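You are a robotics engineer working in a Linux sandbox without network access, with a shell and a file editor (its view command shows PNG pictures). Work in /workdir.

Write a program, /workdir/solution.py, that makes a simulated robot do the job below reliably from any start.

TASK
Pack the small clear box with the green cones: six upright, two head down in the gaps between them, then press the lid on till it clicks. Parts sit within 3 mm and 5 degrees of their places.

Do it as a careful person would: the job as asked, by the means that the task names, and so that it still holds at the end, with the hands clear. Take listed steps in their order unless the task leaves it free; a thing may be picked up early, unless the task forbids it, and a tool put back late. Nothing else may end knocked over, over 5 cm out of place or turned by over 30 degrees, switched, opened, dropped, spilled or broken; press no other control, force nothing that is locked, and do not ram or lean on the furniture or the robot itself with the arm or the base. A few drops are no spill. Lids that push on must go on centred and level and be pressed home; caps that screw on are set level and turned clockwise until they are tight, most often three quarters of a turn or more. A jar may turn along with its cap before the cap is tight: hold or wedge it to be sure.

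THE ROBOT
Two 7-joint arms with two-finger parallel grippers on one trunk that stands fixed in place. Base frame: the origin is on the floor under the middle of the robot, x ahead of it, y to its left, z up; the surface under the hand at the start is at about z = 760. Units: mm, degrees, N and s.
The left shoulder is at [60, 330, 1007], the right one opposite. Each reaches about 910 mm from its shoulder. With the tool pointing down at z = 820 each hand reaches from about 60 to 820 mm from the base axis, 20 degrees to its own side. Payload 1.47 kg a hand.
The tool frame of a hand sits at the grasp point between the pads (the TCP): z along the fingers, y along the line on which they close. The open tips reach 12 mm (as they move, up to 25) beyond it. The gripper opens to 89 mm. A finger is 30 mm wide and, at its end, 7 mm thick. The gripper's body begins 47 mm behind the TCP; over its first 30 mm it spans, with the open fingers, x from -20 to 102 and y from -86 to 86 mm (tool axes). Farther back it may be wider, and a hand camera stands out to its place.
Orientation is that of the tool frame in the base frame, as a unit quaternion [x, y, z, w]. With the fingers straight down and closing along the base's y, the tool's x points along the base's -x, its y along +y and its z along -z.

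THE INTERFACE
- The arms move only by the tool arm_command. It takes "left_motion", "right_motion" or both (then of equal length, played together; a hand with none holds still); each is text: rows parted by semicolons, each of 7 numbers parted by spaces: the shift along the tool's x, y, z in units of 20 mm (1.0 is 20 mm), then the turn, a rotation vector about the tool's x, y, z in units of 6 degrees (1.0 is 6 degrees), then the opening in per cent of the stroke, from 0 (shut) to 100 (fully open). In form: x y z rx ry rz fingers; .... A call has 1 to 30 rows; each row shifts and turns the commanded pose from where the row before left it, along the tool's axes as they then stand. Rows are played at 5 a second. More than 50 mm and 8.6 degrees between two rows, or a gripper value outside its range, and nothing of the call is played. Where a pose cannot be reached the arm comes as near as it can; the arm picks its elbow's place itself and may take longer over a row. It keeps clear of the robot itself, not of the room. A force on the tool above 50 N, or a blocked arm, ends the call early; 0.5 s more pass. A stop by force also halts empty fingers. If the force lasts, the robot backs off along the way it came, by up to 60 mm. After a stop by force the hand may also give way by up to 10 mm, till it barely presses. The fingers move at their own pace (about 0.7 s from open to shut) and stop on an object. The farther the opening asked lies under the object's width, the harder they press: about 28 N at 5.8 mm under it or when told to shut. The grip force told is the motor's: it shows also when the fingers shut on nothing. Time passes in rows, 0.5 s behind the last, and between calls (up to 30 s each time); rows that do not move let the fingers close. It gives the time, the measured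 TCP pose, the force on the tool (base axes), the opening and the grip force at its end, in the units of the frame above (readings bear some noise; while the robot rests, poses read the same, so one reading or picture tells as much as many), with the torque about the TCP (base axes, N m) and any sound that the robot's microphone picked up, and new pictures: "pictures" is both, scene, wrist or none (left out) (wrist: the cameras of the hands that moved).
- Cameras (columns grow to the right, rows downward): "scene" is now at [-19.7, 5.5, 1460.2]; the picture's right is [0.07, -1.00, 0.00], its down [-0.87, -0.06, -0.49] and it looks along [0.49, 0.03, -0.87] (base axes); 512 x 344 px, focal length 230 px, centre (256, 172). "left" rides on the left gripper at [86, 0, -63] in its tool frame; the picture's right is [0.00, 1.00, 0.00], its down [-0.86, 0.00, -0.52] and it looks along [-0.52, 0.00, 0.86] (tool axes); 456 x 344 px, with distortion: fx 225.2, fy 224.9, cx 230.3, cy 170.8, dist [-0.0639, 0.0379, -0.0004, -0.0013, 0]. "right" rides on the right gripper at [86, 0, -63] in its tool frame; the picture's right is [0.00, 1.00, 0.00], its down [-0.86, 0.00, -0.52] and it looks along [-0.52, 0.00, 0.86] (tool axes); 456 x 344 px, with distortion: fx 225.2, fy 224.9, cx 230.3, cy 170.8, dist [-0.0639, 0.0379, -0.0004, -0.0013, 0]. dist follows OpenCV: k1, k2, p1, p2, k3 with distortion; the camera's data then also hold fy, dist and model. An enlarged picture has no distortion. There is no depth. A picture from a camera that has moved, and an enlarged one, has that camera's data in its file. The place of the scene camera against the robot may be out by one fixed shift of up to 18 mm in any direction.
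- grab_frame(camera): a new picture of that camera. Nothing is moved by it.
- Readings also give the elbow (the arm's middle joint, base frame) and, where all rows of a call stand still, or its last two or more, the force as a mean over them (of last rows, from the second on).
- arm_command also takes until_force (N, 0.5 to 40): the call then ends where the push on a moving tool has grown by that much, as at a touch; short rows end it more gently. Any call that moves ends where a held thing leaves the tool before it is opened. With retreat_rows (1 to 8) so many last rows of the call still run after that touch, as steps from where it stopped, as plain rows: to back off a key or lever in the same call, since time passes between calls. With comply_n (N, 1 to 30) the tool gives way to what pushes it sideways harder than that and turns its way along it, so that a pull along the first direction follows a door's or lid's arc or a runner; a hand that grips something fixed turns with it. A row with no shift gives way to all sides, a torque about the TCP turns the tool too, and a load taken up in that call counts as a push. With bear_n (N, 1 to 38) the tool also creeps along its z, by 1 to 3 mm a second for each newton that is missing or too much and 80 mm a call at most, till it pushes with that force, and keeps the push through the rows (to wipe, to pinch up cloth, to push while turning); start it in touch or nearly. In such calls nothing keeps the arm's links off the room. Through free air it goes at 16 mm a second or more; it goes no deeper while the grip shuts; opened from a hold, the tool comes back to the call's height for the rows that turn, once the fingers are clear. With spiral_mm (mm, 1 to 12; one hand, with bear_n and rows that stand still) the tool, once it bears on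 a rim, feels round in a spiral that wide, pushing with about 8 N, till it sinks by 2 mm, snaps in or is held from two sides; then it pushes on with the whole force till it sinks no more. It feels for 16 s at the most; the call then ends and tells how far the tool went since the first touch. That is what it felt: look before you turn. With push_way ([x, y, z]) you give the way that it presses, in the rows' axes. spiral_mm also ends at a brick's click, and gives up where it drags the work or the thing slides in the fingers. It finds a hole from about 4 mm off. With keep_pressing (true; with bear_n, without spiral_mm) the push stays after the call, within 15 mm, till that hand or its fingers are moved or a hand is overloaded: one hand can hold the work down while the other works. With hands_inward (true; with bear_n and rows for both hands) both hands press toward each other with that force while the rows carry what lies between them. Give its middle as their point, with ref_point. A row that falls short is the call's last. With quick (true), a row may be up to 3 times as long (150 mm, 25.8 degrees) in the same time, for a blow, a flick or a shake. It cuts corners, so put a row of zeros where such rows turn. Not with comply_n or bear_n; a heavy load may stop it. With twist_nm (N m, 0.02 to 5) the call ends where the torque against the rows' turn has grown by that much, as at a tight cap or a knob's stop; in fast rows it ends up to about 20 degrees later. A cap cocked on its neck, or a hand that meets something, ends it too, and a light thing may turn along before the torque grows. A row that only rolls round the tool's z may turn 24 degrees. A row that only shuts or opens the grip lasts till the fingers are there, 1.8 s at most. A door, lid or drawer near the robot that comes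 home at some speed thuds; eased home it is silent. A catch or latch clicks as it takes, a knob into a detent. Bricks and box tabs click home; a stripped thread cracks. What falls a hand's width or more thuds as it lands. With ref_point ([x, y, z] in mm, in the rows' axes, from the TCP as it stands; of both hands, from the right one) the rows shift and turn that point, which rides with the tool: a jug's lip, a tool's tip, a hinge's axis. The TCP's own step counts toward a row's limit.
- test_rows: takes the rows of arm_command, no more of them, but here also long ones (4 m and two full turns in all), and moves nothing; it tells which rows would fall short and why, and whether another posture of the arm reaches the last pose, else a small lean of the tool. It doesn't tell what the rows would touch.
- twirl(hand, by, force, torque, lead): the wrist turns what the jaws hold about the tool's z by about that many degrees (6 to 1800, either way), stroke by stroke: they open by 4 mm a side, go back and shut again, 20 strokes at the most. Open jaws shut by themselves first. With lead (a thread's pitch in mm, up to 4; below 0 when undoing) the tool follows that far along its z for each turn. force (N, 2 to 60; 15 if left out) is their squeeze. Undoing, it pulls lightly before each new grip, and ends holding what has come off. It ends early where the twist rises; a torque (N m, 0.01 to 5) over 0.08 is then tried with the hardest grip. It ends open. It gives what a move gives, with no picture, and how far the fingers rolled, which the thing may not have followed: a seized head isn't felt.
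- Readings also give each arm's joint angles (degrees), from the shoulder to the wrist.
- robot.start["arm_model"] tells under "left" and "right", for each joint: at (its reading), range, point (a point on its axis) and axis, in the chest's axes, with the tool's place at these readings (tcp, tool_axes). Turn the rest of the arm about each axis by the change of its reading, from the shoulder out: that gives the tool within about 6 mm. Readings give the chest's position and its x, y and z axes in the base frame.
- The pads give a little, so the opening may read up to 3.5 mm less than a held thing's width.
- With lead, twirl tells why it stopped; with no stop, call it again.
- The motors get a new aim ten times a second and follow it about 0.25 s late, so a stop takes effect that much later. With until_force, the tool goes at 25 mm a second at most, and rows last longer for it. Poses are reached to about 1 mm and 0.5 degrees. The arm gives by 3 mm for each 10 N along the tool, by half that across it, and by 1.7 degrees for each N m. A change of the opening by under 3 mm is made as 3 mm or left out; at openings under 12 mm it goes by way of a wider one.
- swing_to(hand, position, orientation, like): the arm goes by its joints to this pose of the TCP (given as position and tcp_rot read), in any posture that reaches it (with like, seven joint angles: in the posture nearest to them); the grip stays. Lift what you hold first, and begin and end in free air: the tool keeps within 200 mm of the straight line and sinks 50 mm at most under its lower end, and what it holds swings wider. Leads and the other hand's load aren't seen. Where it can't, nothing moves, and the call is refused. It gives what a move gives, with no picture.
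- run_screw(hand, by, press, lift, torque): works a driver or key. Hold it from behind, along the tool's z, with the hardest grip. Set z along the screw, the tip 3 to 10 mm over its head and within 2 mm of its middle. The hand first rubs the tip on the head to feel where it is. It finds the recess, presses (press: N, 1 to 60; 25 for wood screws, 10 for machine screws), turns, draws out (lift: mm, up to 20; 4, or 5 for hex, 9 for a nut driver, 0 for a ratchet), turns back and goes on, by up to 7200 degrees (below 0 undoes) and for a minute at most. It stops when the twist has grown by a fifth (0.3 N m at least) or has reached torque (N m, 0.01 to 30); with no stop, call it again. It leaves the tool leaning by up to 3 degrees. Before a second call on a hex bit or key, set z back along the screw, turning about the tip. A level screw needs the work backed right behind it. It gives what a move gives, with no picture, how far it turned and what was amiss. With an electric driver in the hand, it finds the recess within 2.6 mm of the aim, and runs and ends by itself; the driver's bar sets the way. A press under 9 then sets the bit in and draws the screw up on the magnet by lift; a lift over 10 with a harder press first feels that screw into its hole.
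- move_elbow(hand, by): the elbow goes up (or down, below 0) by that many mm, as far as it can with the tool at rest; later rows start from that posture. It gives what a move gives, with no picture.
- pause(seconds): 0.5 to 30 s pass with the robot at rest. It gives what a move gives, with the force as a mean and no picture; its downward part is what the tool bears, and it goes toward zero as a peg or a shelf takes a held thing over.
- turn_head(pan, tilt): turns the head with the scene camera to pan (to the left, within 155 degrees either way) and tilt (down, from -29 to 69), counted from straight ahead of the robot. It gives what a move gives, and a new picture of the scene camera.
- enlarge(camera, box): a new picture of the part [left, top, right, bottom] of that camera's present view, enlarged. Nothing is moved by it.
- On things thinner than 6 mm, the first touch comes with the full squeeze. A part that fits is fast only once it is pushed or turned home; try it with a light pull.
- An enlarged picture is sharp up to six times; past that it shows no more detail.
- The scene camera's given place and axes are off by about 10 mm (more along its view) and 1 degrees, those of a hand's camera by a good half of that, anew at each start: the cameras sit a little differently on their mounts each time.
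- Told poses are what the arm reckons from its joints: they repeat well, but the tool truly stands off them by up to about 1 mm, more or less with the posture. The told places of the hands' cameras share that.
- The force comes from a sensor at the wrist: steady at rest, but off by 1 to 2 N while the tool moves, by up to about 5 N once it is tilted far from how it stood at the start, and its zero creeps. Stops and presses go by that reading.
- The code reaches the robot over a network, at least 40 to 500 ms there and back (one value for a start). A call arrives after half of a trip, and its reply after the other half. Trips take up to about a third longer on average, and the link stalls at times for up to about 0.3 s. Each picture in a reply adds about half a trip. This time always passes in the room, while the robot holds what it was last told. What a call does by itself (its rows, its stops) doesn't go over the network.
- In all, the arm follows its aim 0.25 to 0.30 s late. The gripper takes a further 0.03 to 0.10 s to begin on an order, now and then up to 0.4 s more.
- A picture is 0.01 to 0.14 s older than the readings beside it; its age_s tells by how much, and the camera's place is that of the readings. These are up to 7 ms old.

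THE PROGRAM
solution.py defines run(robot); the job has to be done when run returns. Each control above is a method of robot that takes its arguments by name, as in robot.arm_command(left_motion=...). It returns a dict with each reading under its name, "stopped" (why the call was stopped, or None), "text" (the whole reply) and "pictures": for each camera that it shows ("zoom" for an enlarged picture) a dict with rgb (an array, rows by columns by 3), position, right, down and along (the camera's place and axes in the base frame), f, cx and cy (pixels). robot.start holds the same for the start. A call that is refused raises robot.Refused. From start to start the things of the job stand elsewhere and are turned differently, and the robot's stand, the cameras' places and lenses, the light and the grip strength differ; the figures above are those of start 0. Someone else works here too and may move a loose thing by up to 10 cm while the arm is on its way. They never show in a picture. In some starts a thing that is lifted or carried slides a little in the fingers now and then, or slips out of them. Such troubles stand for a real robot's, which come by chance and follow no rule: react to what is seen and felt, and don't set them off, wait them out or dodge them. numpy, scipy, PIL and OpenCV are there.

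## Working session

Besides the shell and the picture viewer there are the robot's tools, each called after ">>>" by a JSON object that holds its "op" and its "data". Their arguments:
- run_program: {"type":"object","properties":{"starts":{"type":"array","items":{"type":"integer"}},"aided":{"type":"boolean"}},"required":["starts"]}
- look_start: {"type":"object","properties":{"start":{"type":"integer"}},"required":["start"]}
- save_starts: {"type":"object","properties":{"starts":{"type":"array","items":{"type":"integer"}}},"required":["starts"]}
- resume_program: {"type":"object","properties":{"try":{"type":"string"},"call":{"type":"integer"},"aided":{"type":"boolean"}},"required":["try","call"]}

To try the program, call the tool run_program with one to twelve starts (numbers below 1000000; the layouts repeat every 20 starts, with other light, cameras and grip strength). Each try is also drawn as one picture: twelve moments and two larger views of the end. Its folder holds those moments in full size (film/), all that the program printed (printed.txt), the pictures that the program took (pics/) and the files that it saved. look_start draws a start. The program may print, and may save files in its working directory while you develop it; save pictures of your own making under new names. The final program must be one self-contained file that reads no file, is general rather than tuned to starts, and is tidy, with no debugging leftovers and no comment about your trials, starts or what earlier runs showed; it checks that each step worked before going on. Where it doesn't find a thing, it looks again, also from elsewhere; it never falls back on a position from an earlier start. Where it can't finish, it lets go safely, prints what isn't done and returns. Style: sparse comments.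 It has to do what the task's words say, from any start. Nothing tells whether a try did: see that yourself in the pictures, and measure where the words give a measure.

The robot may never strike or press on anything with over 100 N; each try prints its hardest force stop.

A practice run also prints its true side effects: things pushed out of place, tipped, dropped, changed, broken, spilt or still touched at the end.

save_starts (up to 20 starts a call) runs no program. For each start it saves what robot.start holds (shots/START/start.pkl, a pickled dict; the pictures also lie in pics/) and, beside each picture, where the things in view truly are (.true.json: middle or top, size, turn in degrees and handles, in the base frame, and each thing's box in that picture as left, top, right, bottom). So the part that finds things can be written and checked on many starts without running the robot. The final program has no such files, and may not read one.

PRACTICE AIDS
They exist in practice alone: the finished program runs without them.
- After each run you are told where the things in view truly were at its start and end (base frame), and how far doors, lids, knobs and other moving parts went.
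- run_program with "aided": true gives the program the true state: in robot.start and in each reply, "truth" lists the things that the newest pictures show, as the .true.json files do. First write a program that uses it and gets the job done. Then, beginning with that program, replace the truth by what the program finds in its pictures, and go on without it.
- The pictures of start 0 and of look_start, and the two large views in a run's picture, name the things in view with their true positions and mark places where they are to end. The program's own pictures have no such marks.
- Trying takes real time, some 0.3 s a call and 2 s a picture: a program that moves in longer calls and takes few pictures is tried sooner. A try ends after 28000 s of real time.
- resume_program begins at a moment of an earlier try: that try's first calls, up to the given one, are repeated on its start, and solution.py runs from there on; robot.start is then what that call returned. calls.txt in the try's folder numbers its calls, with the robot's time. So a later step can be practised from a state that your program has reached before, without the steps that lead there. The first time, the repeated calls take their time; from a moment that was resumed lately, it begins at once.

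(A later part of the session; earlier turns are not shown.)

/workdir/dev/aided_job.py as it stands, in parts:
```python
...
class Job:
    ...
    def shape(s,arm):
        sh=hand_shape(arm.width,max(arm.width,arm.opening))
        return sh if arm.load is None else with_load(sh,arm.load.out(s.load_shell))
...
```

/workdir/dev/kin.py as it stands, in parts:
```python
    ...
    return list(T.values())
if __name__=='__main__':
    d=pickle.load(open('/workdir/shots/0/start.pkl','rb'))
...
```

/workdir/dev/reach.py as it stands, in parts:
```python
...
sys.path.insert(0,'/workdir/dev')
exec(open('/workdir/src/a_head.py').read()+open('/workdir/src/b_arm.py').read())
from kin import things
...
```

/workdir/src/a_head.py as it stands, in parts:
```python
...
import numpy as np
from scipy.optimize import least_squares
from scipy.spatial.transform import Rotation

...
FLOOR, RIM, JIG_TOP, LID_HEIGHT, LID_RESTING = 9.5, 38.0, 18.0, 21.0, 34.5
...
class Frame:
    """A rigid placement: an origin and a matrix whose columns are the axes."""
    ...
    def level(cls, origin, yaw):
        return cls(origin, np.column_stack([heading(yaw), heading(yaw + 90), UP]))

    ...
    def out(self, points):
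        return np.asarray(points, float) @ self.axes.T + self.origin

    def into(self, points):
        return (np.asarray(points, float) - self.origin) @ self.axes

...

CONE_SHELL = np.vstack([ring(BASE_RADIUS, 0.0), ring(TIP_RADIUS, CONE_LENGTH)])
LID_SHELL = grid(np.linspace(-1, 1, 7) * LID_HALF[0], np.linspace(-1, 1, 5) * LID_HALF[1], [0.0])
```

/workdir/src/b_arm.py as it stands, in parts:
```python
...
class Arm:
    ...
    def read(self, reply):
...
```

```bash
cd /workdir && python - <<'E'
import pickle,numpy as np
np.set_printoptions(precision=0,suppress=True,linewidth=200)
for k in range(20):
    s=pickle.load(open(f'shots/{k}/start.pkl','rb'))
    print(k,np.array(s['left_position']),np.array(s['left_joint angles']),np.array(s['right_position']),np.array(s['right_joint angles']),s['head pan, tilt'] if 'head pan, tilt' in s else '')
print(s['arm_model']['left']['range']); print(s['arm_model']['right']['range']); print(s['arm_model']['left']['point']);print(s['arm_model']['left']['axis']); print(list(s.keys()))
E
tail -8 runs/011_start14/calls.txt; head -30 runs/011_start12/printed.txt
```

```text
0 [ 402.  229. 1038.] [  70.  -34.  -41.  127.  -22.   80. -142.] [ 368. -133. 1112.] [  58.  -23.  -20.  114.   -7.   88. -140.] [3.8, 60.5]
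1 [ 437.  154. 1008.] [  49.  -12.  -22.  122.   -5.   69. -151.] [ 421. -193. 1074.] [  93.  -37.  -52.  116.  -28.   88. -133.] [3.8, 52.5]
2 [ 444.  298. 1035.] [  90.  -52.  -58.  121.  -42.   93. -136.] [ 388.  -50. 1095.] [  36.   -9.    4.  106.    1.   83. -140.] [3.4, 61.0]
3 [ 449.  245. 1011.] [  20.  -15.   -6.  126.   -2.   70. -166.] [ 450. -111. 1027.] [  32.   -6.   -2.  114.   -0.   72. -150.] [2.3, 61.5]
4 [ 405.  223. 1072.] [  70.  -32.  -40.  121.  -20.   85. -143.] [ 413. -209. 1087.] [  91.  -39.  -50.  116.  -29.   92. -133.] [12.3, 48.6]
5 [ 426.  182. 1040.] [  73.  -24.  -42.  121.  -16.   77. -144.] [ 429. -171. 1045.] [  66.  -19.  -37.  119.  -12.   77. -146.] [4.2, 53.3]
6 [ 415.  205. 1034.] [  71.  -28.  -42.  125.  -19.   78. -143.] [ 439. -146. 1034.] [  66.  -14.  -36.  118.   -8.   74. -147.] [1.2, 48.8]
7 [ 420.  194. 1045.] [  95.  -40.  -55.  120.  -32.   86. -130.] [ 444. -130. 1008.] [  48.   -9.  -19.  119.   -3.   69. -150.] [-5.4, 60.3]
8 [ 412.  211. 1031.] [  92.  -44.  -54.  125.  -34.   86. -130.] [ 465. -156. 1023.] [ 101.  -23.  -67.  115.  -22.   76. -139.] [-4.9, 49.6]
9 [ 440.  302. 1014.] [  84.  -48.  -58.  125.  -40.   86. -140.] [ 439. -145. 1014.] [  66.  -14.  -37.  120.   -8.   71. -147.] [24.1, 53.4]
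10 [ 349.  178. 1109.] [  67.  -34.  -27.  120.  -14.   91. -136.] [ 418. -199. 1079.] [  92.  -38.  -51.  116.  -28.   90. -133.] [7.5, 53.2]
11 [ 405.  224. 1081.] [  31.  -23.  -11.  120.   -4.   82. -159.] [ 444. -130. 1056.] [  50.  -10.  -20.  112.   -3.   77. -150.] [1.3, 48.4]
12 [ 411.  214. 1025.] [  71.  -30.  -42.  128.  -21.   77. -143.] [ 436. -158. 1034.] [  66.  -16.  -37.  119.  -10.   74. -147.] [4.1, 47.8]
13 [ 337.  199. 1117.] [  57.  -35.  -21.  121.  -12.   92. -141.] [ 447. -116. 1025.] [  36.   -7.   -7.  115.   -1.   72. -150.] [12.0, 61.5]
14 [ 470.  254. 1011.] [  93.  -38.  -65.  120.  -35.   81. -140.] [ 428. -176. 1027.] [  66.  -20.  -38.  123.  -12.   74. -146.] [-3.8, 51.2]
15 [ 459.  185. 1035.] [  76.  -17.  -49.  117.  -13.   75. -149.] [ 369. -133. 1076.] [  59.  -24.  -21.  120.   -8.   82. -139.] [6.2, 49.6]
16 [ 352.  171. 1093.] [  51.  -29.  -16.  122.   -8.   86. -143.] [ 438. -150. 1015.] [  66.  -14.  -37.  121.   -9.   71. -147.] [3.2, 60.4]
17 [ 361.  150. 1099.] [  63.  -28.  -24.  119.  -11.   87. -138.] [ 445. -251. 1094.] [  87.  -36.  -54.  111.  -29.   92. -142.] [7.6, 61.3]
18 [ 357.  162. 1100.] [  51.  -27.  -16.  120.   -7.   86. -143.] [ 370. -129. 1083.] [  57.  -23.  -19.  119.   -7.   83. -140.] [0.1, 61.2]
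19 [ 401.  230. 1038.] [  49.  -27.  -26.  128.  -12.   77. -152.] [ 444. -131. 1061.] [  58.  -10.  -27.  111.   -5.   78. -148.] [-2.3, 55.5]
[[-175.0, 175.0], [-116.0, 118.0], [-175.0, 175.0], [-3.0, 181.0], [-175.0, 175.0], [-95.0, 178.0], [-175.0, 175.0]]
[[-175.0, 175.0], [-116.0, 118.0], [-175.0, 175.0], [-3.0, 181.0], [-175.0, 175.0], [-95.0, 178.0], [-175.0, 175.0]]
[[60.0, 330.0, 0.0], [60.0, 330.0, 0.0], [-28.6, 430.8, 260.5], [16.4, 414.6, 282.0], [334.3, 265.3, 278.3], [334.3, 265.3, 278.3], [401.4, 230.0, 181.1]]
[[0.0, 0.0, -1.0], [0.7508, 0.6605, 0.0], [0.3025, -0.3439, -0.889], [0.4144, 0.8873, -0.2022], [-0.8617, 0.4541, 0.2266], [0.4663, 0.8846, 0.0006], [0.0013, -0.0013, 1.0]]
['stopped', 'text', 'time_s', 'left_position', 'left_tcp_rot', 'left_contact_force', 'left_ft_torque', 'left_gripper_width', 'left_grip_force', 'left_joint angles', 'left_elbow', 'right_position', 'right_tcp_rot', 'right_contact_force', 'right_ft_torque', 'right_gripper_width', 'right_grip_force', 'right_joint angles', 'right_elbow', 'chest position', 'chest axes', 'head pan, tilt', 'pictures', 'arm_model']
38 51.2 s pause
39 51.7 s test_rows
40 54.0 s arm_command
41 54.3 s enlarge
42 55.9 s pause
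43 56.2 s test_rows
44 60.5 s arm_command
45 61.0 s enlarge
8
view [708.1  27.3 862.8  15.   15.    0. ] [0.] [  50.6   53.7  -38.2   67.6   23.7   56.  -148.1]
view [678.1  72.3 882.8  15.   15.    0. ] [0.2] [  56.1   43.1  -41.9   84.8   22.8   50.2 -152.4]
view [678.1 -17.7 882.8  15.   15.    0. ] [0.] [  55.3   51.5  -38.1   67.7   21.2   58.2 -142.7]
view [668.1  27.3 952.8  15.   15.    0. ] [0.] [  57.4   41.4  -42.2   74.4   18.8   61.5 -146.3]
view [632.2   6.9 906.8  15.   30.    0. ] [0.] [  77.8   39.6  -52.2   99.    11.8   35.1 -135.3]
view [681.1  79.7 830.  105.  -35.    0. ] [0.] [  39.6   43.6  -33.    90.9   71.6   54.4 -104.4]
view [688.2  53.2 921.7 105.  -15.    0. ] [0.] [ 46.8  47.1 -44.3  69.8  47.2  70.7 -75.3]
view [627.7   5.7 903.9 195.  -35.    0. ] [0.] [ 93.8  61.1 -75.3 100.3  47.9  39.3  25.3]
view [668.1  16.5 857.3 195.    0.    0. ] [0.] [ 53.4  63.4 -56.2  56.8  48.8  80.1  23.4]
plan left [666.3 110.8 817.9  30.   10.    0. ] [702.4  49.6 827.4  30.   10.    0. ] cost 0.7 3.7s
  pick touch False [ 0.1 -0.1  0.3 -0.1  0.   0.2] [  53.6   47.5  -41.8   87.7   28.    50.3 -143.6]
  width 9.6 27.6
  put touch False [ 0.3 -0.1  0.1  0.  -0.1 -0.2] fall 0.0 [  48.1   57.5  -38.7   65.3   27.5   60.6 -136.6]
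   [([-22.6, 12.3, 30.0], 0)]
plan left [593.3  35.8 817.9  30.   10.    0. ] [708.5  27.3 827.4  15.   10.    0. ] cost 0.8 4.5s
  pick touch False [-0.4  0.2  0.  -0.1  0.2  0.1] [  66.9   42.   -43.    97.5   25.    47.1 -133.6]
  width 0.0 20.6
  put touch False [ 0.   0.2 -0.9  0.1 -0.3  0.1] fall 0.0 [  46.1   58.4  -34.9   61.9   26.    59.6 -149.2]
   [([-22.6, 12.3, 30.0], 0)]
plan left [604.3 129.8 817.9  30.   10.    0. ] [714.3   5.4 827.4  15.   10.    0. ] cost 1.6 4.9s
  pick touch False [-0.6 -0.2  0.1 -0.2  0.  -0.2] [  62.8   36.9  -45.3  107.1   26.3   41.8 -144.2]
  width 10.0 28.1
  put touch False [-0.1 -0.1  0.2 -0.3  0.  -0.1] fall 0.0 [  45.1   62.6  -35.3   53.6   27.1   63.3 -147.3]
   [([21.8, 11.8, 30.0], 0), ([-22.6, 12.3, 30.0], 0)]
plan left [550.  -32.  815.6  15.    0.    0. ] [679.2  43.  825.1  15.    0.    0. ] cost 0.5 4.3s
  pick touch False [ 0.1  0.1  0.3 -0.1  0.1 -0. ] [  63.9   41.9  -35.1   90.7   27.4   56.2 -144.9]
  width 10.4 28.1
  put touch False [ 0.7  0.2  0.5 -0.1  0.  -0. ] fall 0.0 [  42.6   56.5  -32.3   61.7   28.5   68.9 -152.7]
   [([-22.5, -10.5, 30.0], 0), ([21.8, 11.8, 30.0], 0), ([-22.6, 12.3, 30.0], 0)]
```

```bash
cd /workdir && cat > dev/show.py <<'E'
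import pickle,sys,cv2,numpy as np
def sheet(imgs,labels,cols,out,cell=(456,347)):
    rows=(len(imgs)+cols-1)//cols; W,H=cell; M=np.zeros((rows*H,cols*W,3),np.uint8)
    for k,(im,l) in enumerate(zip(imgs,labels)):
        sc=min(W/im.shape[1],H/im.shape[0]); im=cv2.resize(im,None,fx=sc,fy=sc,interpolation=cv2.INTER_AREA if sc<1 else cv2.INTER_CUBIC)[:H,:W]
        y,x=k//cols*H,k%cols*W; M[y:y+im.shape[0],x:x+im.shape[1]]=im; cv2.putText(M,str(l),(x+3,y+13),0,.45,(255,255,0),1)
    cv2.imwrite(out,M[...,::-1])
if __name__=='__main__':
    L=pickle.load(open(sys.argv[1]+'/log.pkl','rb')); labs=sys.argv[3:]
    sel=[(k,e) for k,e in enumerate(L) if e['label'] in labs or str(k) in labs]
    sheet([e['pic']['rgb'] for k,e in sel],[f"{k} {e['label']} {e['pic']['rgb'].shape[:2]} f{e['pic']['f']:.0f}" for k,e in sel],int(sys.argv[2]),'/workdir/pics/m.png')
E
python dev/show.py runs/011_start12 4 calib fingers
```

```text
(no output)
```

View /workdir/pics/m.png

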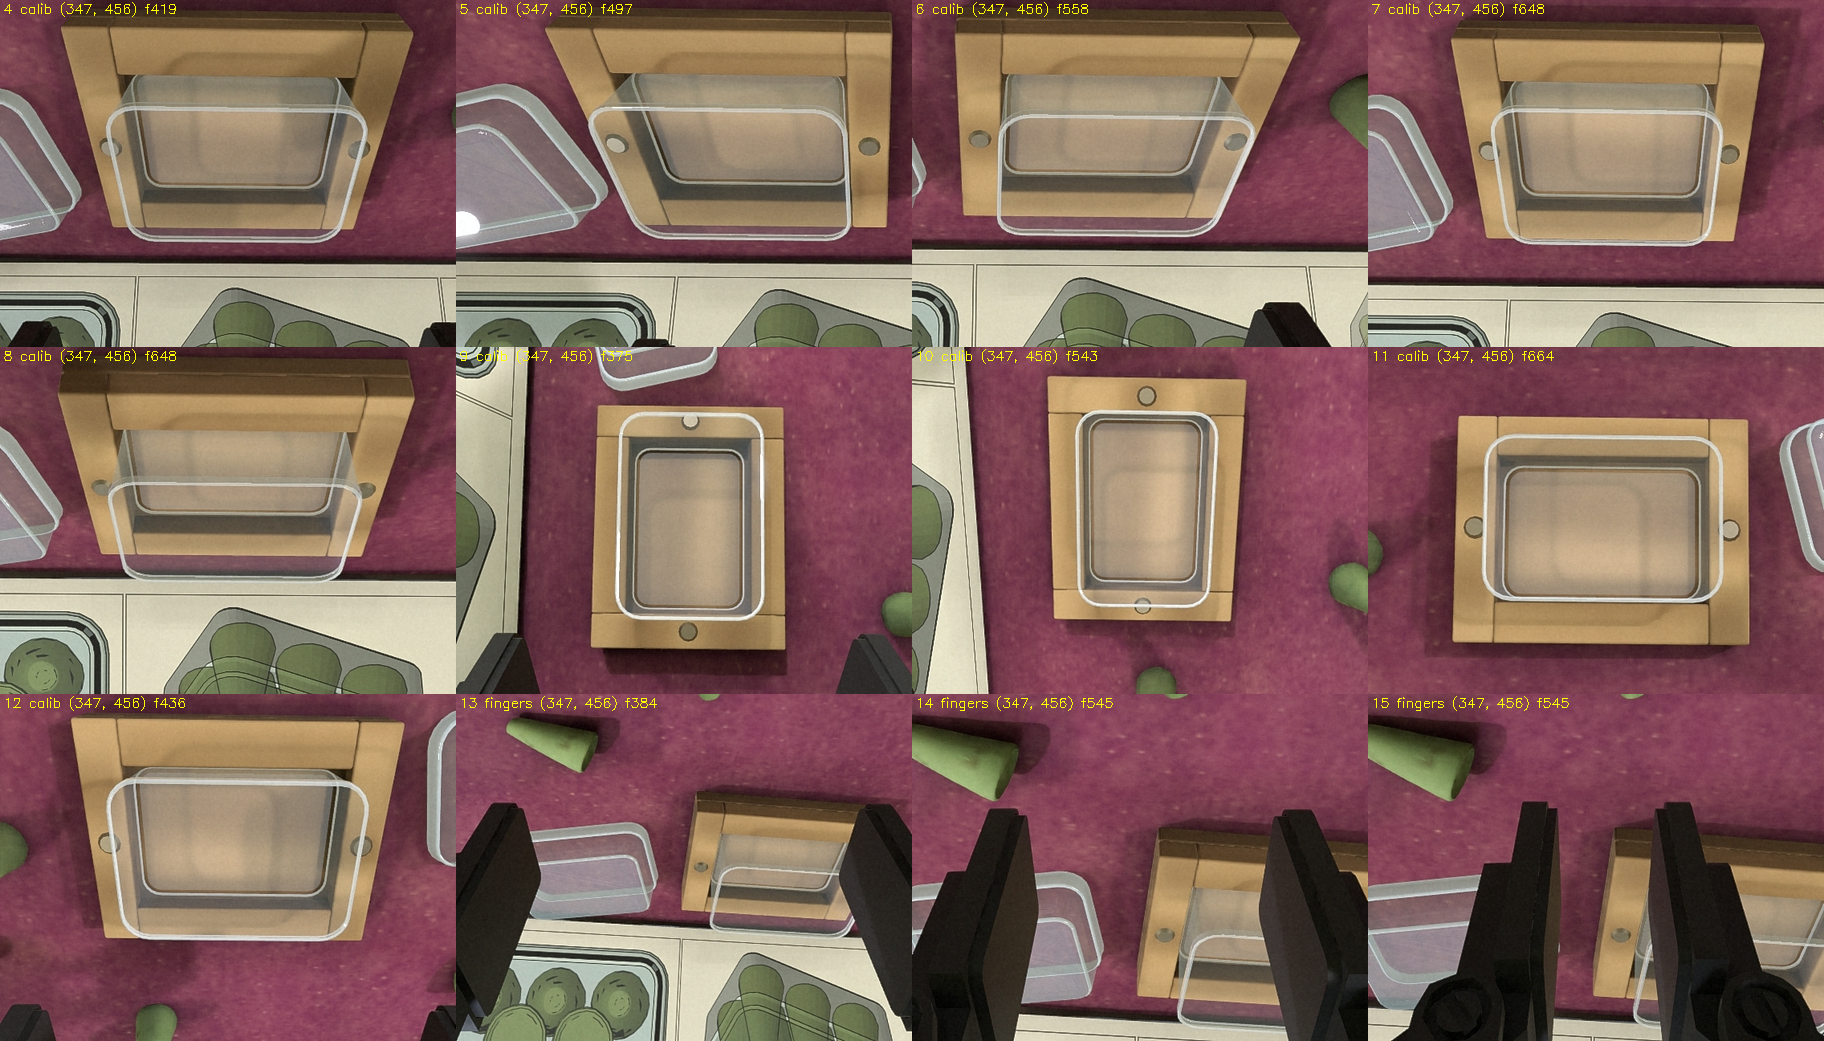

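```bash
cd /workdir && python dev/show.py runs/011_start12 4 16 17 18 19 20 21 36 38 40 41 42 43 44 45 46 47
```

```text
(no output)
```

View /workdir/pics/m.png

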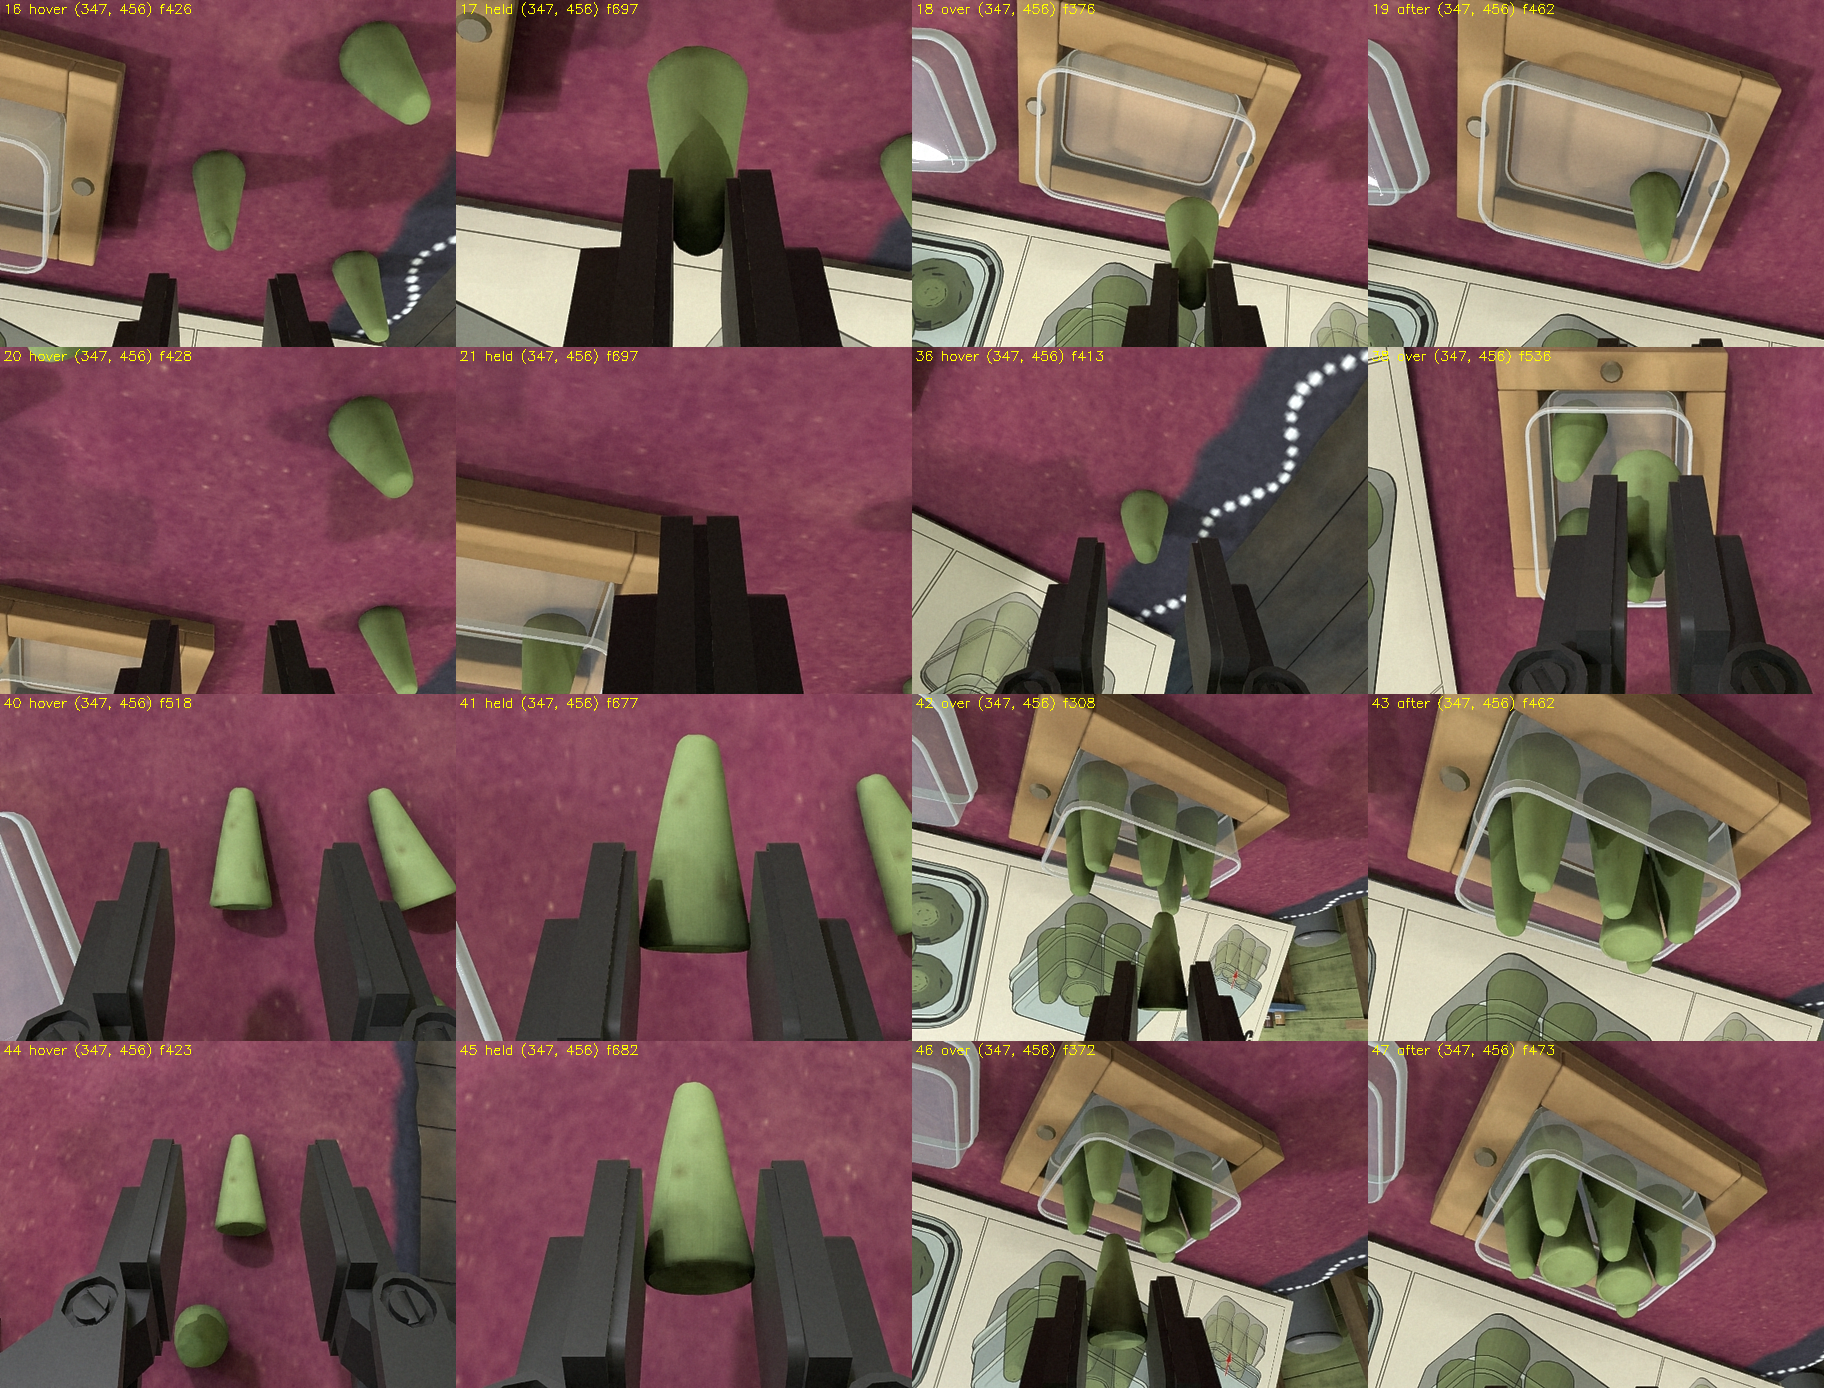

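```bash
cd /workdir && python - <<'E'
import pickle,sys
sys.path.insert(0,'dev')
from show import sheet
ims=[];labs=[]
for r in('011_start12','011_start3'):
    L=pickle.load(open(f'runs/{r}/log.pkl','rb'))
    for k,e in enumerate(L):
        if e['label'].startswith('lid'): ims.append(e['pic']['rgb']); labs.append(f"{k} {e['label']} f{e['pic']['f']:.0f}")
sheet(ims,labs,4,'pics/m.png')
ims=[];labs=[]
for r in('011_start12','011_start3','011_start14'):
    L=pickle.load(open(f'runs/{r}/log.pkl','rb'))
    for k,e in enumerate(L):
        if e['label'] in('scenebox','sceneleft','sceneright'): ims.append(e['pic']['rgb']); labs.append(f"{k} {e['label']} f{e['pic']['f']:.0f} {e['pic']['rgb'].shape}")
sheet(ims,labs,3,'pics/m2.png',cell=(512,390))
E
```

```text
(no output)
```

View /workdir/pics/m.png

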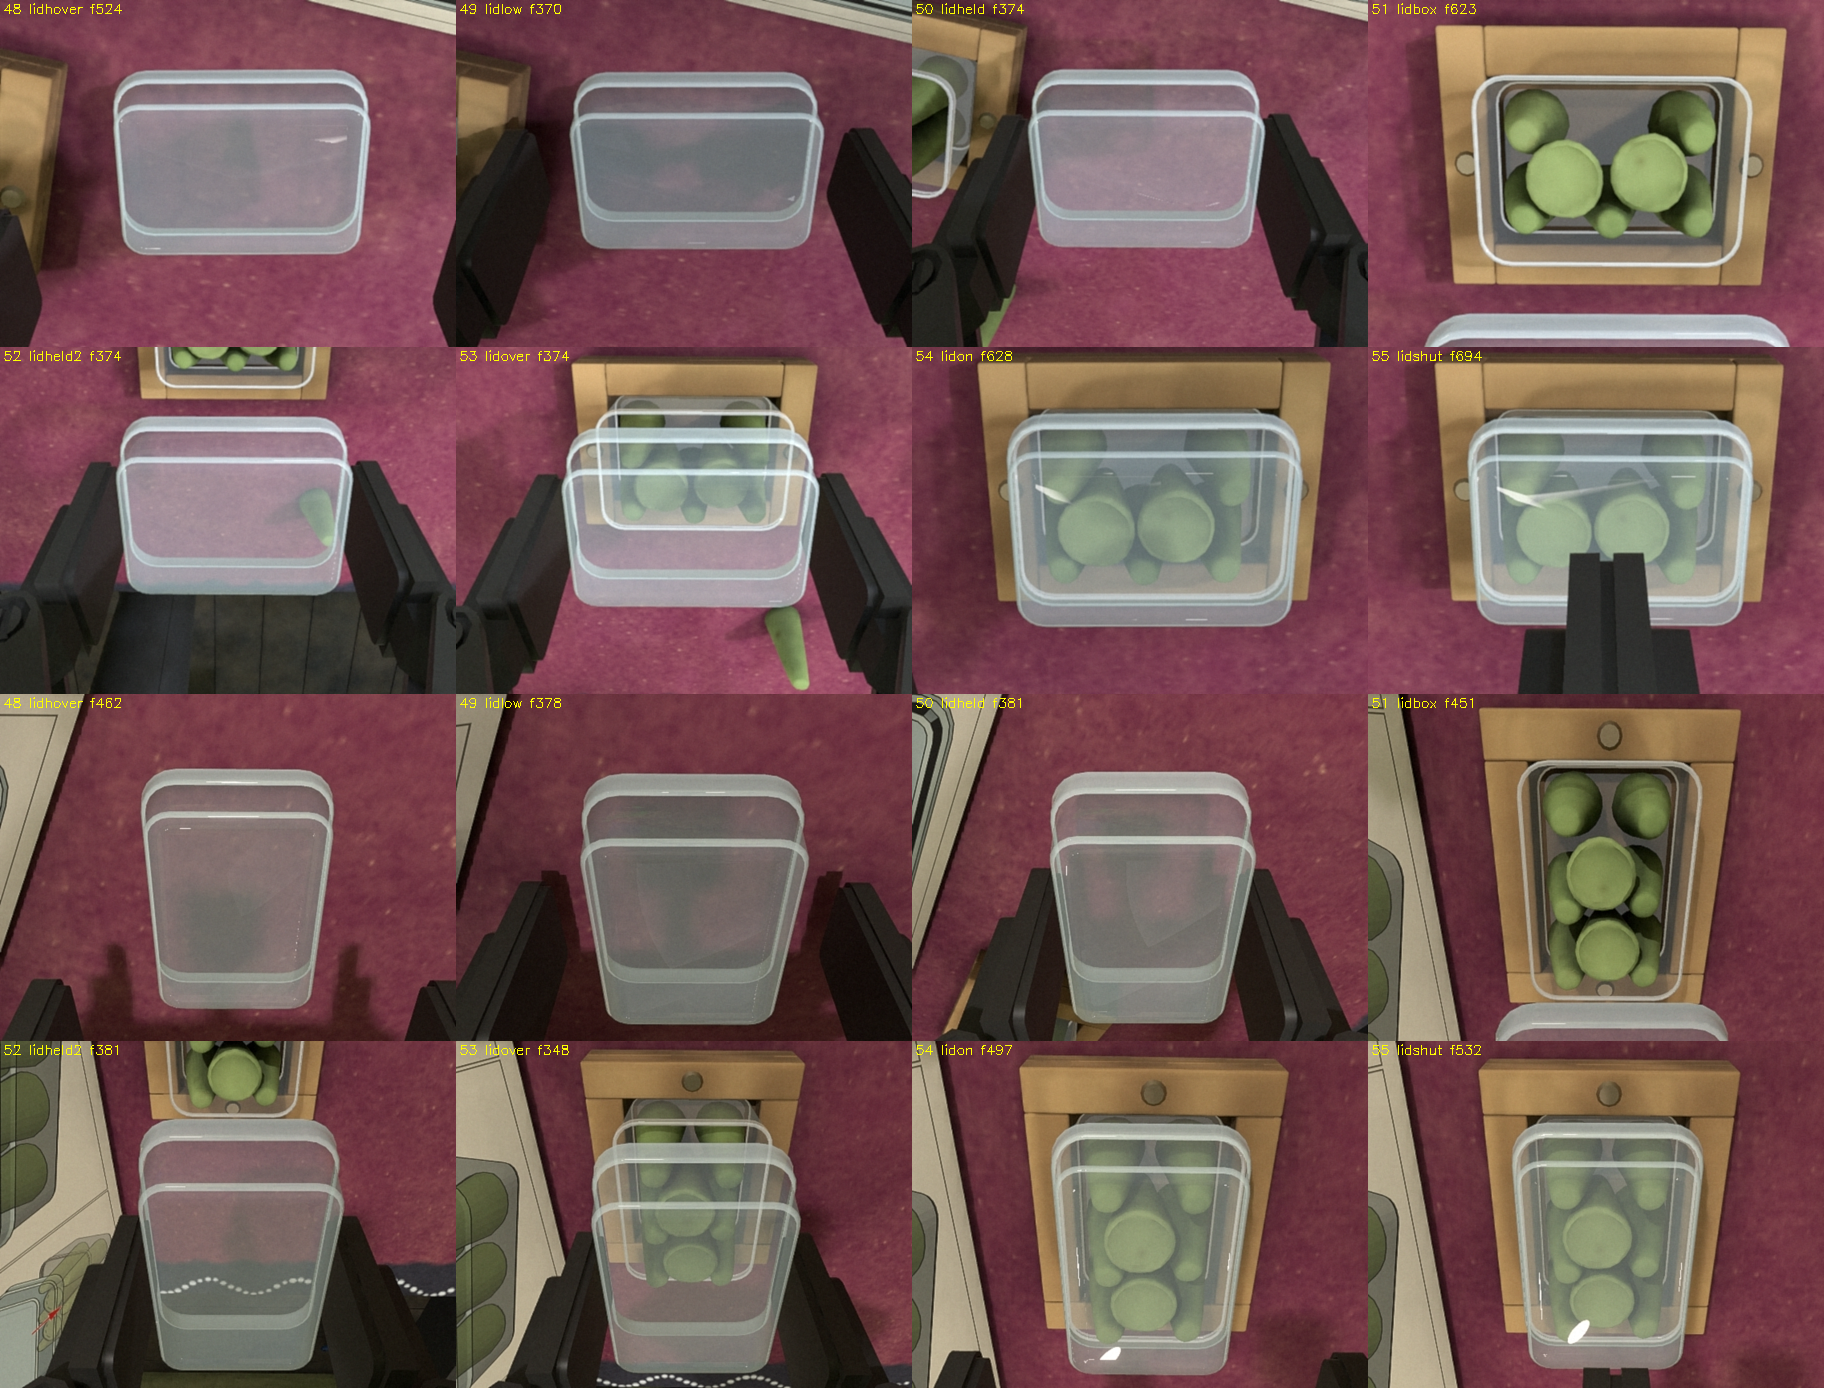

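View /workdir/pics/m2.png

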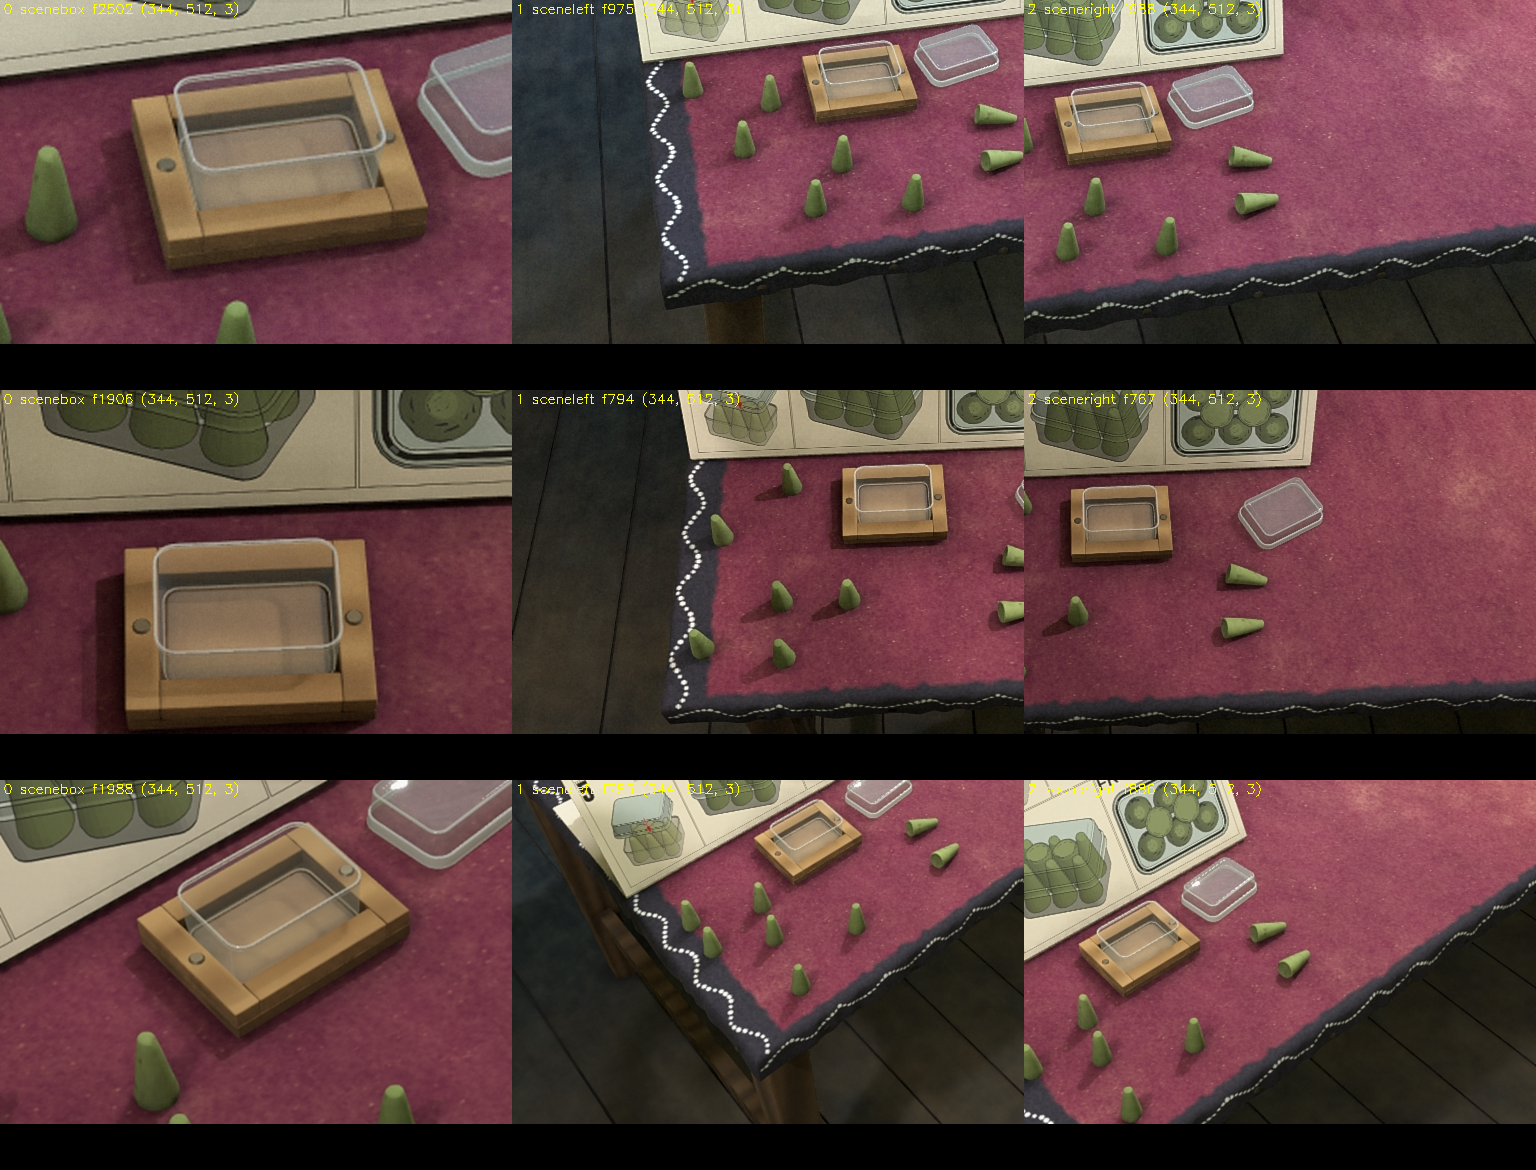

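```bash
cd /workdir && cat > src/c_view.py <<'E'
GREEN, PALE = np.array([-0.8, 1.0, -0.2], np.float32), np.array([-0.5, 0.5, 0.5], np.float32)


def nudge(change):
    return Frame(change[:3], Rotation.from_rotvec(change[3:6], degrees=True).as_matrix())


def told_camera(picture):
    axes = np.column_stack([picture['right'], picture['down'], picture['along']])
    return Frame(picture['position'], Rotation.from_matrix(axes).as_matrix())


class View:
    """A picture, its camera, and the shapes that hide parts of it."""

    def __init__(self, picture, mount_error=np.zeros(6)):
        self.rgb = cv2.GaussianBlur(np.asarray(picture['rgb'], np.float32), (0, 0), 0.7)
        self.size = np.array(self.rgb.shape[1::-1])
        self.f, self.centre = picture['f'], np.array([picture['cx'], picture['cy']]) - 0.5
        self.told = told_camera(picture)
        self.camera = self.told * nudge(mount_error)
        self.screens = []

    def project(self, points):
        seen = self.camera.into(points)
        return seen[..., :2] * self.f / np.maximum(seen[..., 2:], 10) + self.centre

    def on_level(self, pixels, z):
        flat = (np.asarray(pixels, float) - self.centre) / self.f
        rays = np.concatenate([flat, np.ones_like(flat[..., :1])], -1) @ self.camera.axes.T
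        return self.camera.origin + rays * (z - self.camera.origin[2]) / np.minimum(rays[..., 2:], -0.02)

    def scale(self, points):
        """Pixels for each mm at the points."""
        return self.f / max(np.mean(self.camera.into(points)[..., 2]), 10)

    def hull(self, points):
        return ConvexHull(self.project(points), qhull_options='QJ')

    def hide(self, shapes):
        self.screens += [self.hull(points) for points in shapes]

    def shows(self, pixels):
        clear = np.all((pixels > 2) & (pixels < self.size - 3), -1)
        for screen in self.screens:
            clear &= outside(screen, pixels) > 0
        return clear

    def chroma(self):
        """Logarithms of green over red and of green over blue."""
        red, green, blue = np.log(self.rgb + 8).transpose(2, 0, 1)
        return green - red, green - blue

    def green(self):
        over_red, over_blue = self.chroma()
        return np.clip(np.minimum(over_red + 0.12, (over_red + over_blue - 0.3) / 2) / 0.14, 0, 1)


def sample(image, pixels):
    return map_coordinates(image, [pixels[..., 1], pixels[..., 0]], order=1, mode='nearest')


def outside(hull, pixels):
    """How far the pixels lie outside a convex outline; below zero inside it."""
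    return np.max(pixels @ hull.equations[:, :2].T + hull.equations[:, 2], -1)


def walk(hull, count):
    """Evenly spaced pixels on a convex outline and the outward normals there."""
    corners = hull.points[np.append(hull.vertices, hull.vertices[0])]
    run = np.concatenate([[0], np.cumsum(np.linalg.norm(np.diff(corners, axis=0), axis=1))])
    at = (np.arange(count) + 0.5) * run[-1] / count
    pixels = np.column_stack([np.interp(at, run, corners[:, 0]), np.interp(at, run, corners[:, 1])])
    way = np.roll(pixels, -1, 0) - np.roll(pixels, 1, 0)
    return pixels, way[:, ::-1] * [1, -1] / np.linalg.norm(way, axis=1, keepdims=True)


class Outline:
    """The outline of a convex shape in one view: a step in a colour or, with a width, a thin line."""

    def __init__(self, view, colour, shell, width=0.0, count=120):
        self.view, self.shell, self.width, self.count = view, shell, width, count
        self.image = view.rgb @ colour

    def trace(self, place, reach):
        points = place.out(self.shell)
        self.scale = self.view.scale(points)
        pixels, normals = walk(self.view.hull(points), self.count)
        reach = max(reach * self.scale, 2.5)
        steps = np.linspace(-reach, reach, int(6 * reach) | 1)
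        lines = pixels[:, None] + steps[:, None] * normals[:, None]
        side = normals[:, None] * max(self.width * self.scale, 1.6)
        inner, middle, outer = (sample(self.image, lines + k * side) for k in (-1, 0, 1))
        if self.width:
            answer = middle - (inner + outer) / 2 - 0.25 * np.abs(inner - outer)
        else:
            answer = sample(self.image, lines - side / 2) - sample(self.image, lines + side / 2)
        best = np.argmax(answer * (1 - 0.5 * (steps / reach) ** 2), 1)
        rows = np.arange(self.count)
        for _ in range(3):
            around = np.clip(best[:, None] + [-1, 0, 1], 0, len(steps) - 1)
            best = around[rows, np.argmax(answer[rows[:, None], around], 1)]
        self.pixels = lines[rows, best]
        self.visible = self.view.shows(pixels) & self.view.shows(self.pixels)
        self.weights = np.clip((answer[rows, best] - 3) / 10, 0, 1) * self.visible * (np.abs(steps[best]) < reach)

    def misses(self, place):
        """The traced points' distances from the shape's outline, in units of their expected scatter."""
        return outside(self.view.hull(place.out(self.shell)), self.pixels) / max(0.25 * self.scale, 0.5)

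    def agreement(self, place):
        found = (np.abs(self.misses(place)) < 2.2) & (self.weights > 0.2)
        return found.sum() / max(self.visible.sum(), 0.4 * self.count)


def fit(outlines, place, doubt, reaches):
    """Finds the change, of about the size of doubt, for which place(change) puts the shapes on their outlines."""
    doubt = np.asarray(doubt, float)
    change = np.zeros(len(doubt))

    def residuals(trial, lenience):
        frame = place(trial)
        parts = [trial / doubt]
        for outline in outlines:
            miss = outline.misses(frame)
            damped = np.sign(miss) * lenience * np.sqrt(np.log1p((miss / lenience) ** 2))
            parts.append(damped * outline.weights * np.sqrt(40 / outline.count))
        return np.concatenate(parts)

    for reach in reaches:
        for outline in outlines:
            outline.trace(place(change), reach)
        lenience = max(1.2 * reach, 1.2)
        for _ in range(4):
            now = residuals(change, lenience)
            slopes = np.column_stack([residuals(change + 0.01 * e, lenience) - now for e in np.eye(len(doubt))])
            change = change - np.linalg.lstsq(slopes / 0.01, now, rcond=None)[0]
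    frame = place(change)
    return change, [outline.agreement(frame) for outline in outlines]
E
python - <<'E'
s=open('/workdir/src/a_head.py').read()
s=s.replace("from scipy.optimize import least_squares\n","from scipy.ndimage import map_coordinates\nfrom scipy.spatial import ConvexHull\n")
s=s.replace('''CONE_SHELL =''','''def rounded(half, corner, z):
    arc = np.radians(np.linspace(0, 90, 7))
    quarter = np.column_stack([half[0] - corner + corner * np.cos(arc), half[1] - corner + corner * np.sin(arc)])
    flat = np.vstack([quarter * [x, y] for x in (1, -1) for y in (1, -1)])
    return np.column_stack([flat, np.full(len(flat), z)])


CONE_SHELL =''')
open('/workdir/src/a_head.py','w').write(s)
E
cat > dev/lib.py <<'E'
import pickle,sys,time,glob,os
sys.path.insert(0,'/workdir/dev')
from show import sheet
for _f in sorted(glob.glob('/workdir/src/[a-d]_*.py')): exec(compile(open(_f).read(),_f,'exec'))
np.set_printoptions(precision=2,suppress=True,linewidth=200)
def load(r): return pickle.load(open(f'/workdir/runs/{r}/log.pkl','rb'))
def draw(view,shapes,outlines=(),k=2):
    im=cv2.resize(np.clip(view.rgb,0,255).astype(np.uint8),None,fx=k,fy=k,interpolation=cv2.INTER_CUBIC)
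    for P in shapes:
        h=view.hull(P); cv2.polylines(im,[np.round(((h.points[h.vertices]+.5)*k-.5)*16).astype(np.int32)],True,(255,0,0),1,cv2.LINE_AA,4)
    for o in outlines:
        for p,w in zip(o.pixels,o.weights):
            if w>0: cv2.circle(im,tuple(np.round((p+.5)*k-.5).astype(int).tolist()),1,(0,int(255*w),255),-1)
    return im
def true_box(L):
    b=[t for e in L for t in e['truth'] or [] if 'box' in t['name']][0]; return Frame.level([*b['centre'][:2],760],b['yaw'])
E
cat > dev/t1.py <<'E'
from lib import *
for r in sys.argv[1:]:
    L=load(r); box=true_box(L); views=[View(e['pic']) for e in L if e['label']=='calib']
    shell=rounded((37.4,25.9),7,RIM)
    outs=[Outline(v,PALE,shell,1.3) for v in views]
    def place(c):
        for v in views: v.camera=v.told*nudge(c[4:10])
        if len(c)>10:
            for o in outs: o.shell=rounded((37.4+c[10],25.9+c[11]),7+c[12],RIM)
        return Frame.level(box.origin+c[:3],box.yaw+c[3])
    for doubt in([20,20,.7,5,8,8,8,1,1,1],[20,20,10,5,8,8,8,1,1,1,3,3,3],[20,20,.1,5,8,8,8,1,1,1,3,3,3]):
        t=time.time(); c,q=fit(outs,place,doubt,(10,8,5,3,2,1,1)); print(c,np.array(q),'%.1fs'%(time.time()-t))
    B=place(c)
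    for o in outs:
        d,q=fit([o],lambda d:Frame.level(B.origin+d[:3],B.yaw+d[3]),[5,5,5,5],(1,1)); print('   ',d,q)
    sheet([draw(v,[B.out(o.shell)],[o],1) for v,o in zip(views,outs)],range(20),3,'/workdir/pics/m.png')
E
python dev/t1.py 011_start3 011_start14 011_start12
```

```text
[ 0.02  1.28 -0.08 -0.27 -2.9  -5.41  9.58  0.09 -0.04 -0.26] [0.97 0.91 0.97 0.91 0.93 0.93 0.81 0.93 0.93] 0.3s
[-0.01  1.29 -0.09 -0.31 -2.66 -5.47 10.03  0.08 -0.11 -0.26 -0.06 -0.06  1.48] [1.   1.   1.   1.   0.97 1.   0.81 1.   0.99] 0.5s
[-0.02  1.28 -0.06 -0.3  -2.65 -5.46  9.99  0.08 -0.12 -0.26 -0.05 -0.05  1.49] [1.   1.   1.   1.   0.97 1.   0.8  1.   0.97] 0.5s
    [ 0.02  0.05  0.21 -0.04] [np.float64(1.0)]
    [ 0.4  -0.24 -0.59 -0.03] [np.float64(1.0)]
    [-0.02 -0.02  0.   -0.06] [np.float64(1.0)]
    [-0.06  0.16 -0.09  0.01] [np.float64(1.0)]
    [-0.04 -0.37  0.12 -0.18] [np.float64(0.9916666666666667)]
    [-0.37 -0.19  0.24  0.  ] [np.float64(1.0)]
    [ 0.58 -0.8   0.73  0.08] [np.float64(0.9916666666666667)]
    [-0.18 -0.08  0.19 -0.01] [np.float64(1.0)]
    [0.41 0.36 0.12 0.15] [np.float64(1.0)]
[-0.26 -0.56 -0.41  0.26  3.8   1.57  2.33 -0.31 -0.24 -0.51] [0.93 0.96 0.94 0.92 0.97 0.93 0.9  0.94 0.88] 0.3s
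[-0.18 -0.56 -0.54  0.25  3.73  1.52  2.8  -0.29 -0.24 -0.5  -0.11  0.02  1.58] [0.97 1.   1.   1.   0.98 1.   1.   1.   1.  ] 0.5s
[-0.32 -0.5  -0.25  0.27  3.84  1.66  2.54 -0.3  -0.26 -0.5  -0.1   0.02  1.61] [0.97 1.   1.   1.   0.99 1.   1.   1.   1.  ] 0.5s
    [-0.24 -0.01  0.33  0.07] [np.float64(1.0)]
    [-0.28  0.26  0.28 -0.03] [np.float64(1.0)]
    [-0.25 -0.08  0.27  0.09] [np.float64(1.0)]
    [ 0.28  0.01 -0.5   0.  ] [np.float64(1.0)]
    [-0.1   0.17 -0.03 -0.01] [np.float64(0.975)]
    [ 0.1  -0.12  0.01 -0.05] [np.float64(1.0)]
    [ 0.14 -0.06  0.2  -0.04] [np.float64(1.0)]
    [-0.05  0.   -0.15 -0.02] [np.float64(1.0)]
    [-0.08 -0.02 -0.41 -0.04] [np.float64(1.0)]
[-0.32  0.05 -0.56 -0.32 -1.97  5.27 -0.42  0.44  0.28 -0.27] [0.93 0.93 0.97 0.93 0.97 0.97 0.93 0.94 0.9 ] 0.3s
[-0.34  0.06 -0.58 -0.34 -1.91  5.05  0.15  0.4   0.26 -0.26 -0.1  -0.02  1.54] [1.   0.99 1.   1.   0.99 1.   1.   1.   1.  ] 0.5s
[-0.42  0.06 -0.32 -0.33 -1.86  5.24 -0.09  0.42  0.26 -0.27 -0.09 -0.01  1.56] [1.   0.99 1.   1.   0.99 1.   1.   1.   1.  ] 0.5s
    [ 0.32  0.1  -0.4  -0.07] [np.float64(1.0)]
    [ 0.43 -0.09 -0.3  -0.21] [np.float64(1.0)]
    [ 0.   -0.2   0.09 -0.05] [np.float64(1.0)]
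    [-0.27 -0.04  0.05 -0.06] [np.float64(1.0)]
    [-0.29 -0.14  0.3  -0.07] [np.float64(1.0)]
    [-0.09  0.21  0.01  0.09] [np.float64(1.0)]
    [-0.01 -0.1   0.36  0.04] [np.float64(1.0)]
    [-0.12 -0.07  0.1   0.  ] [np.float64(1.0)]
    [ 0.1   0.07 -0.37  0.09] [np.float64(1.0)]
```

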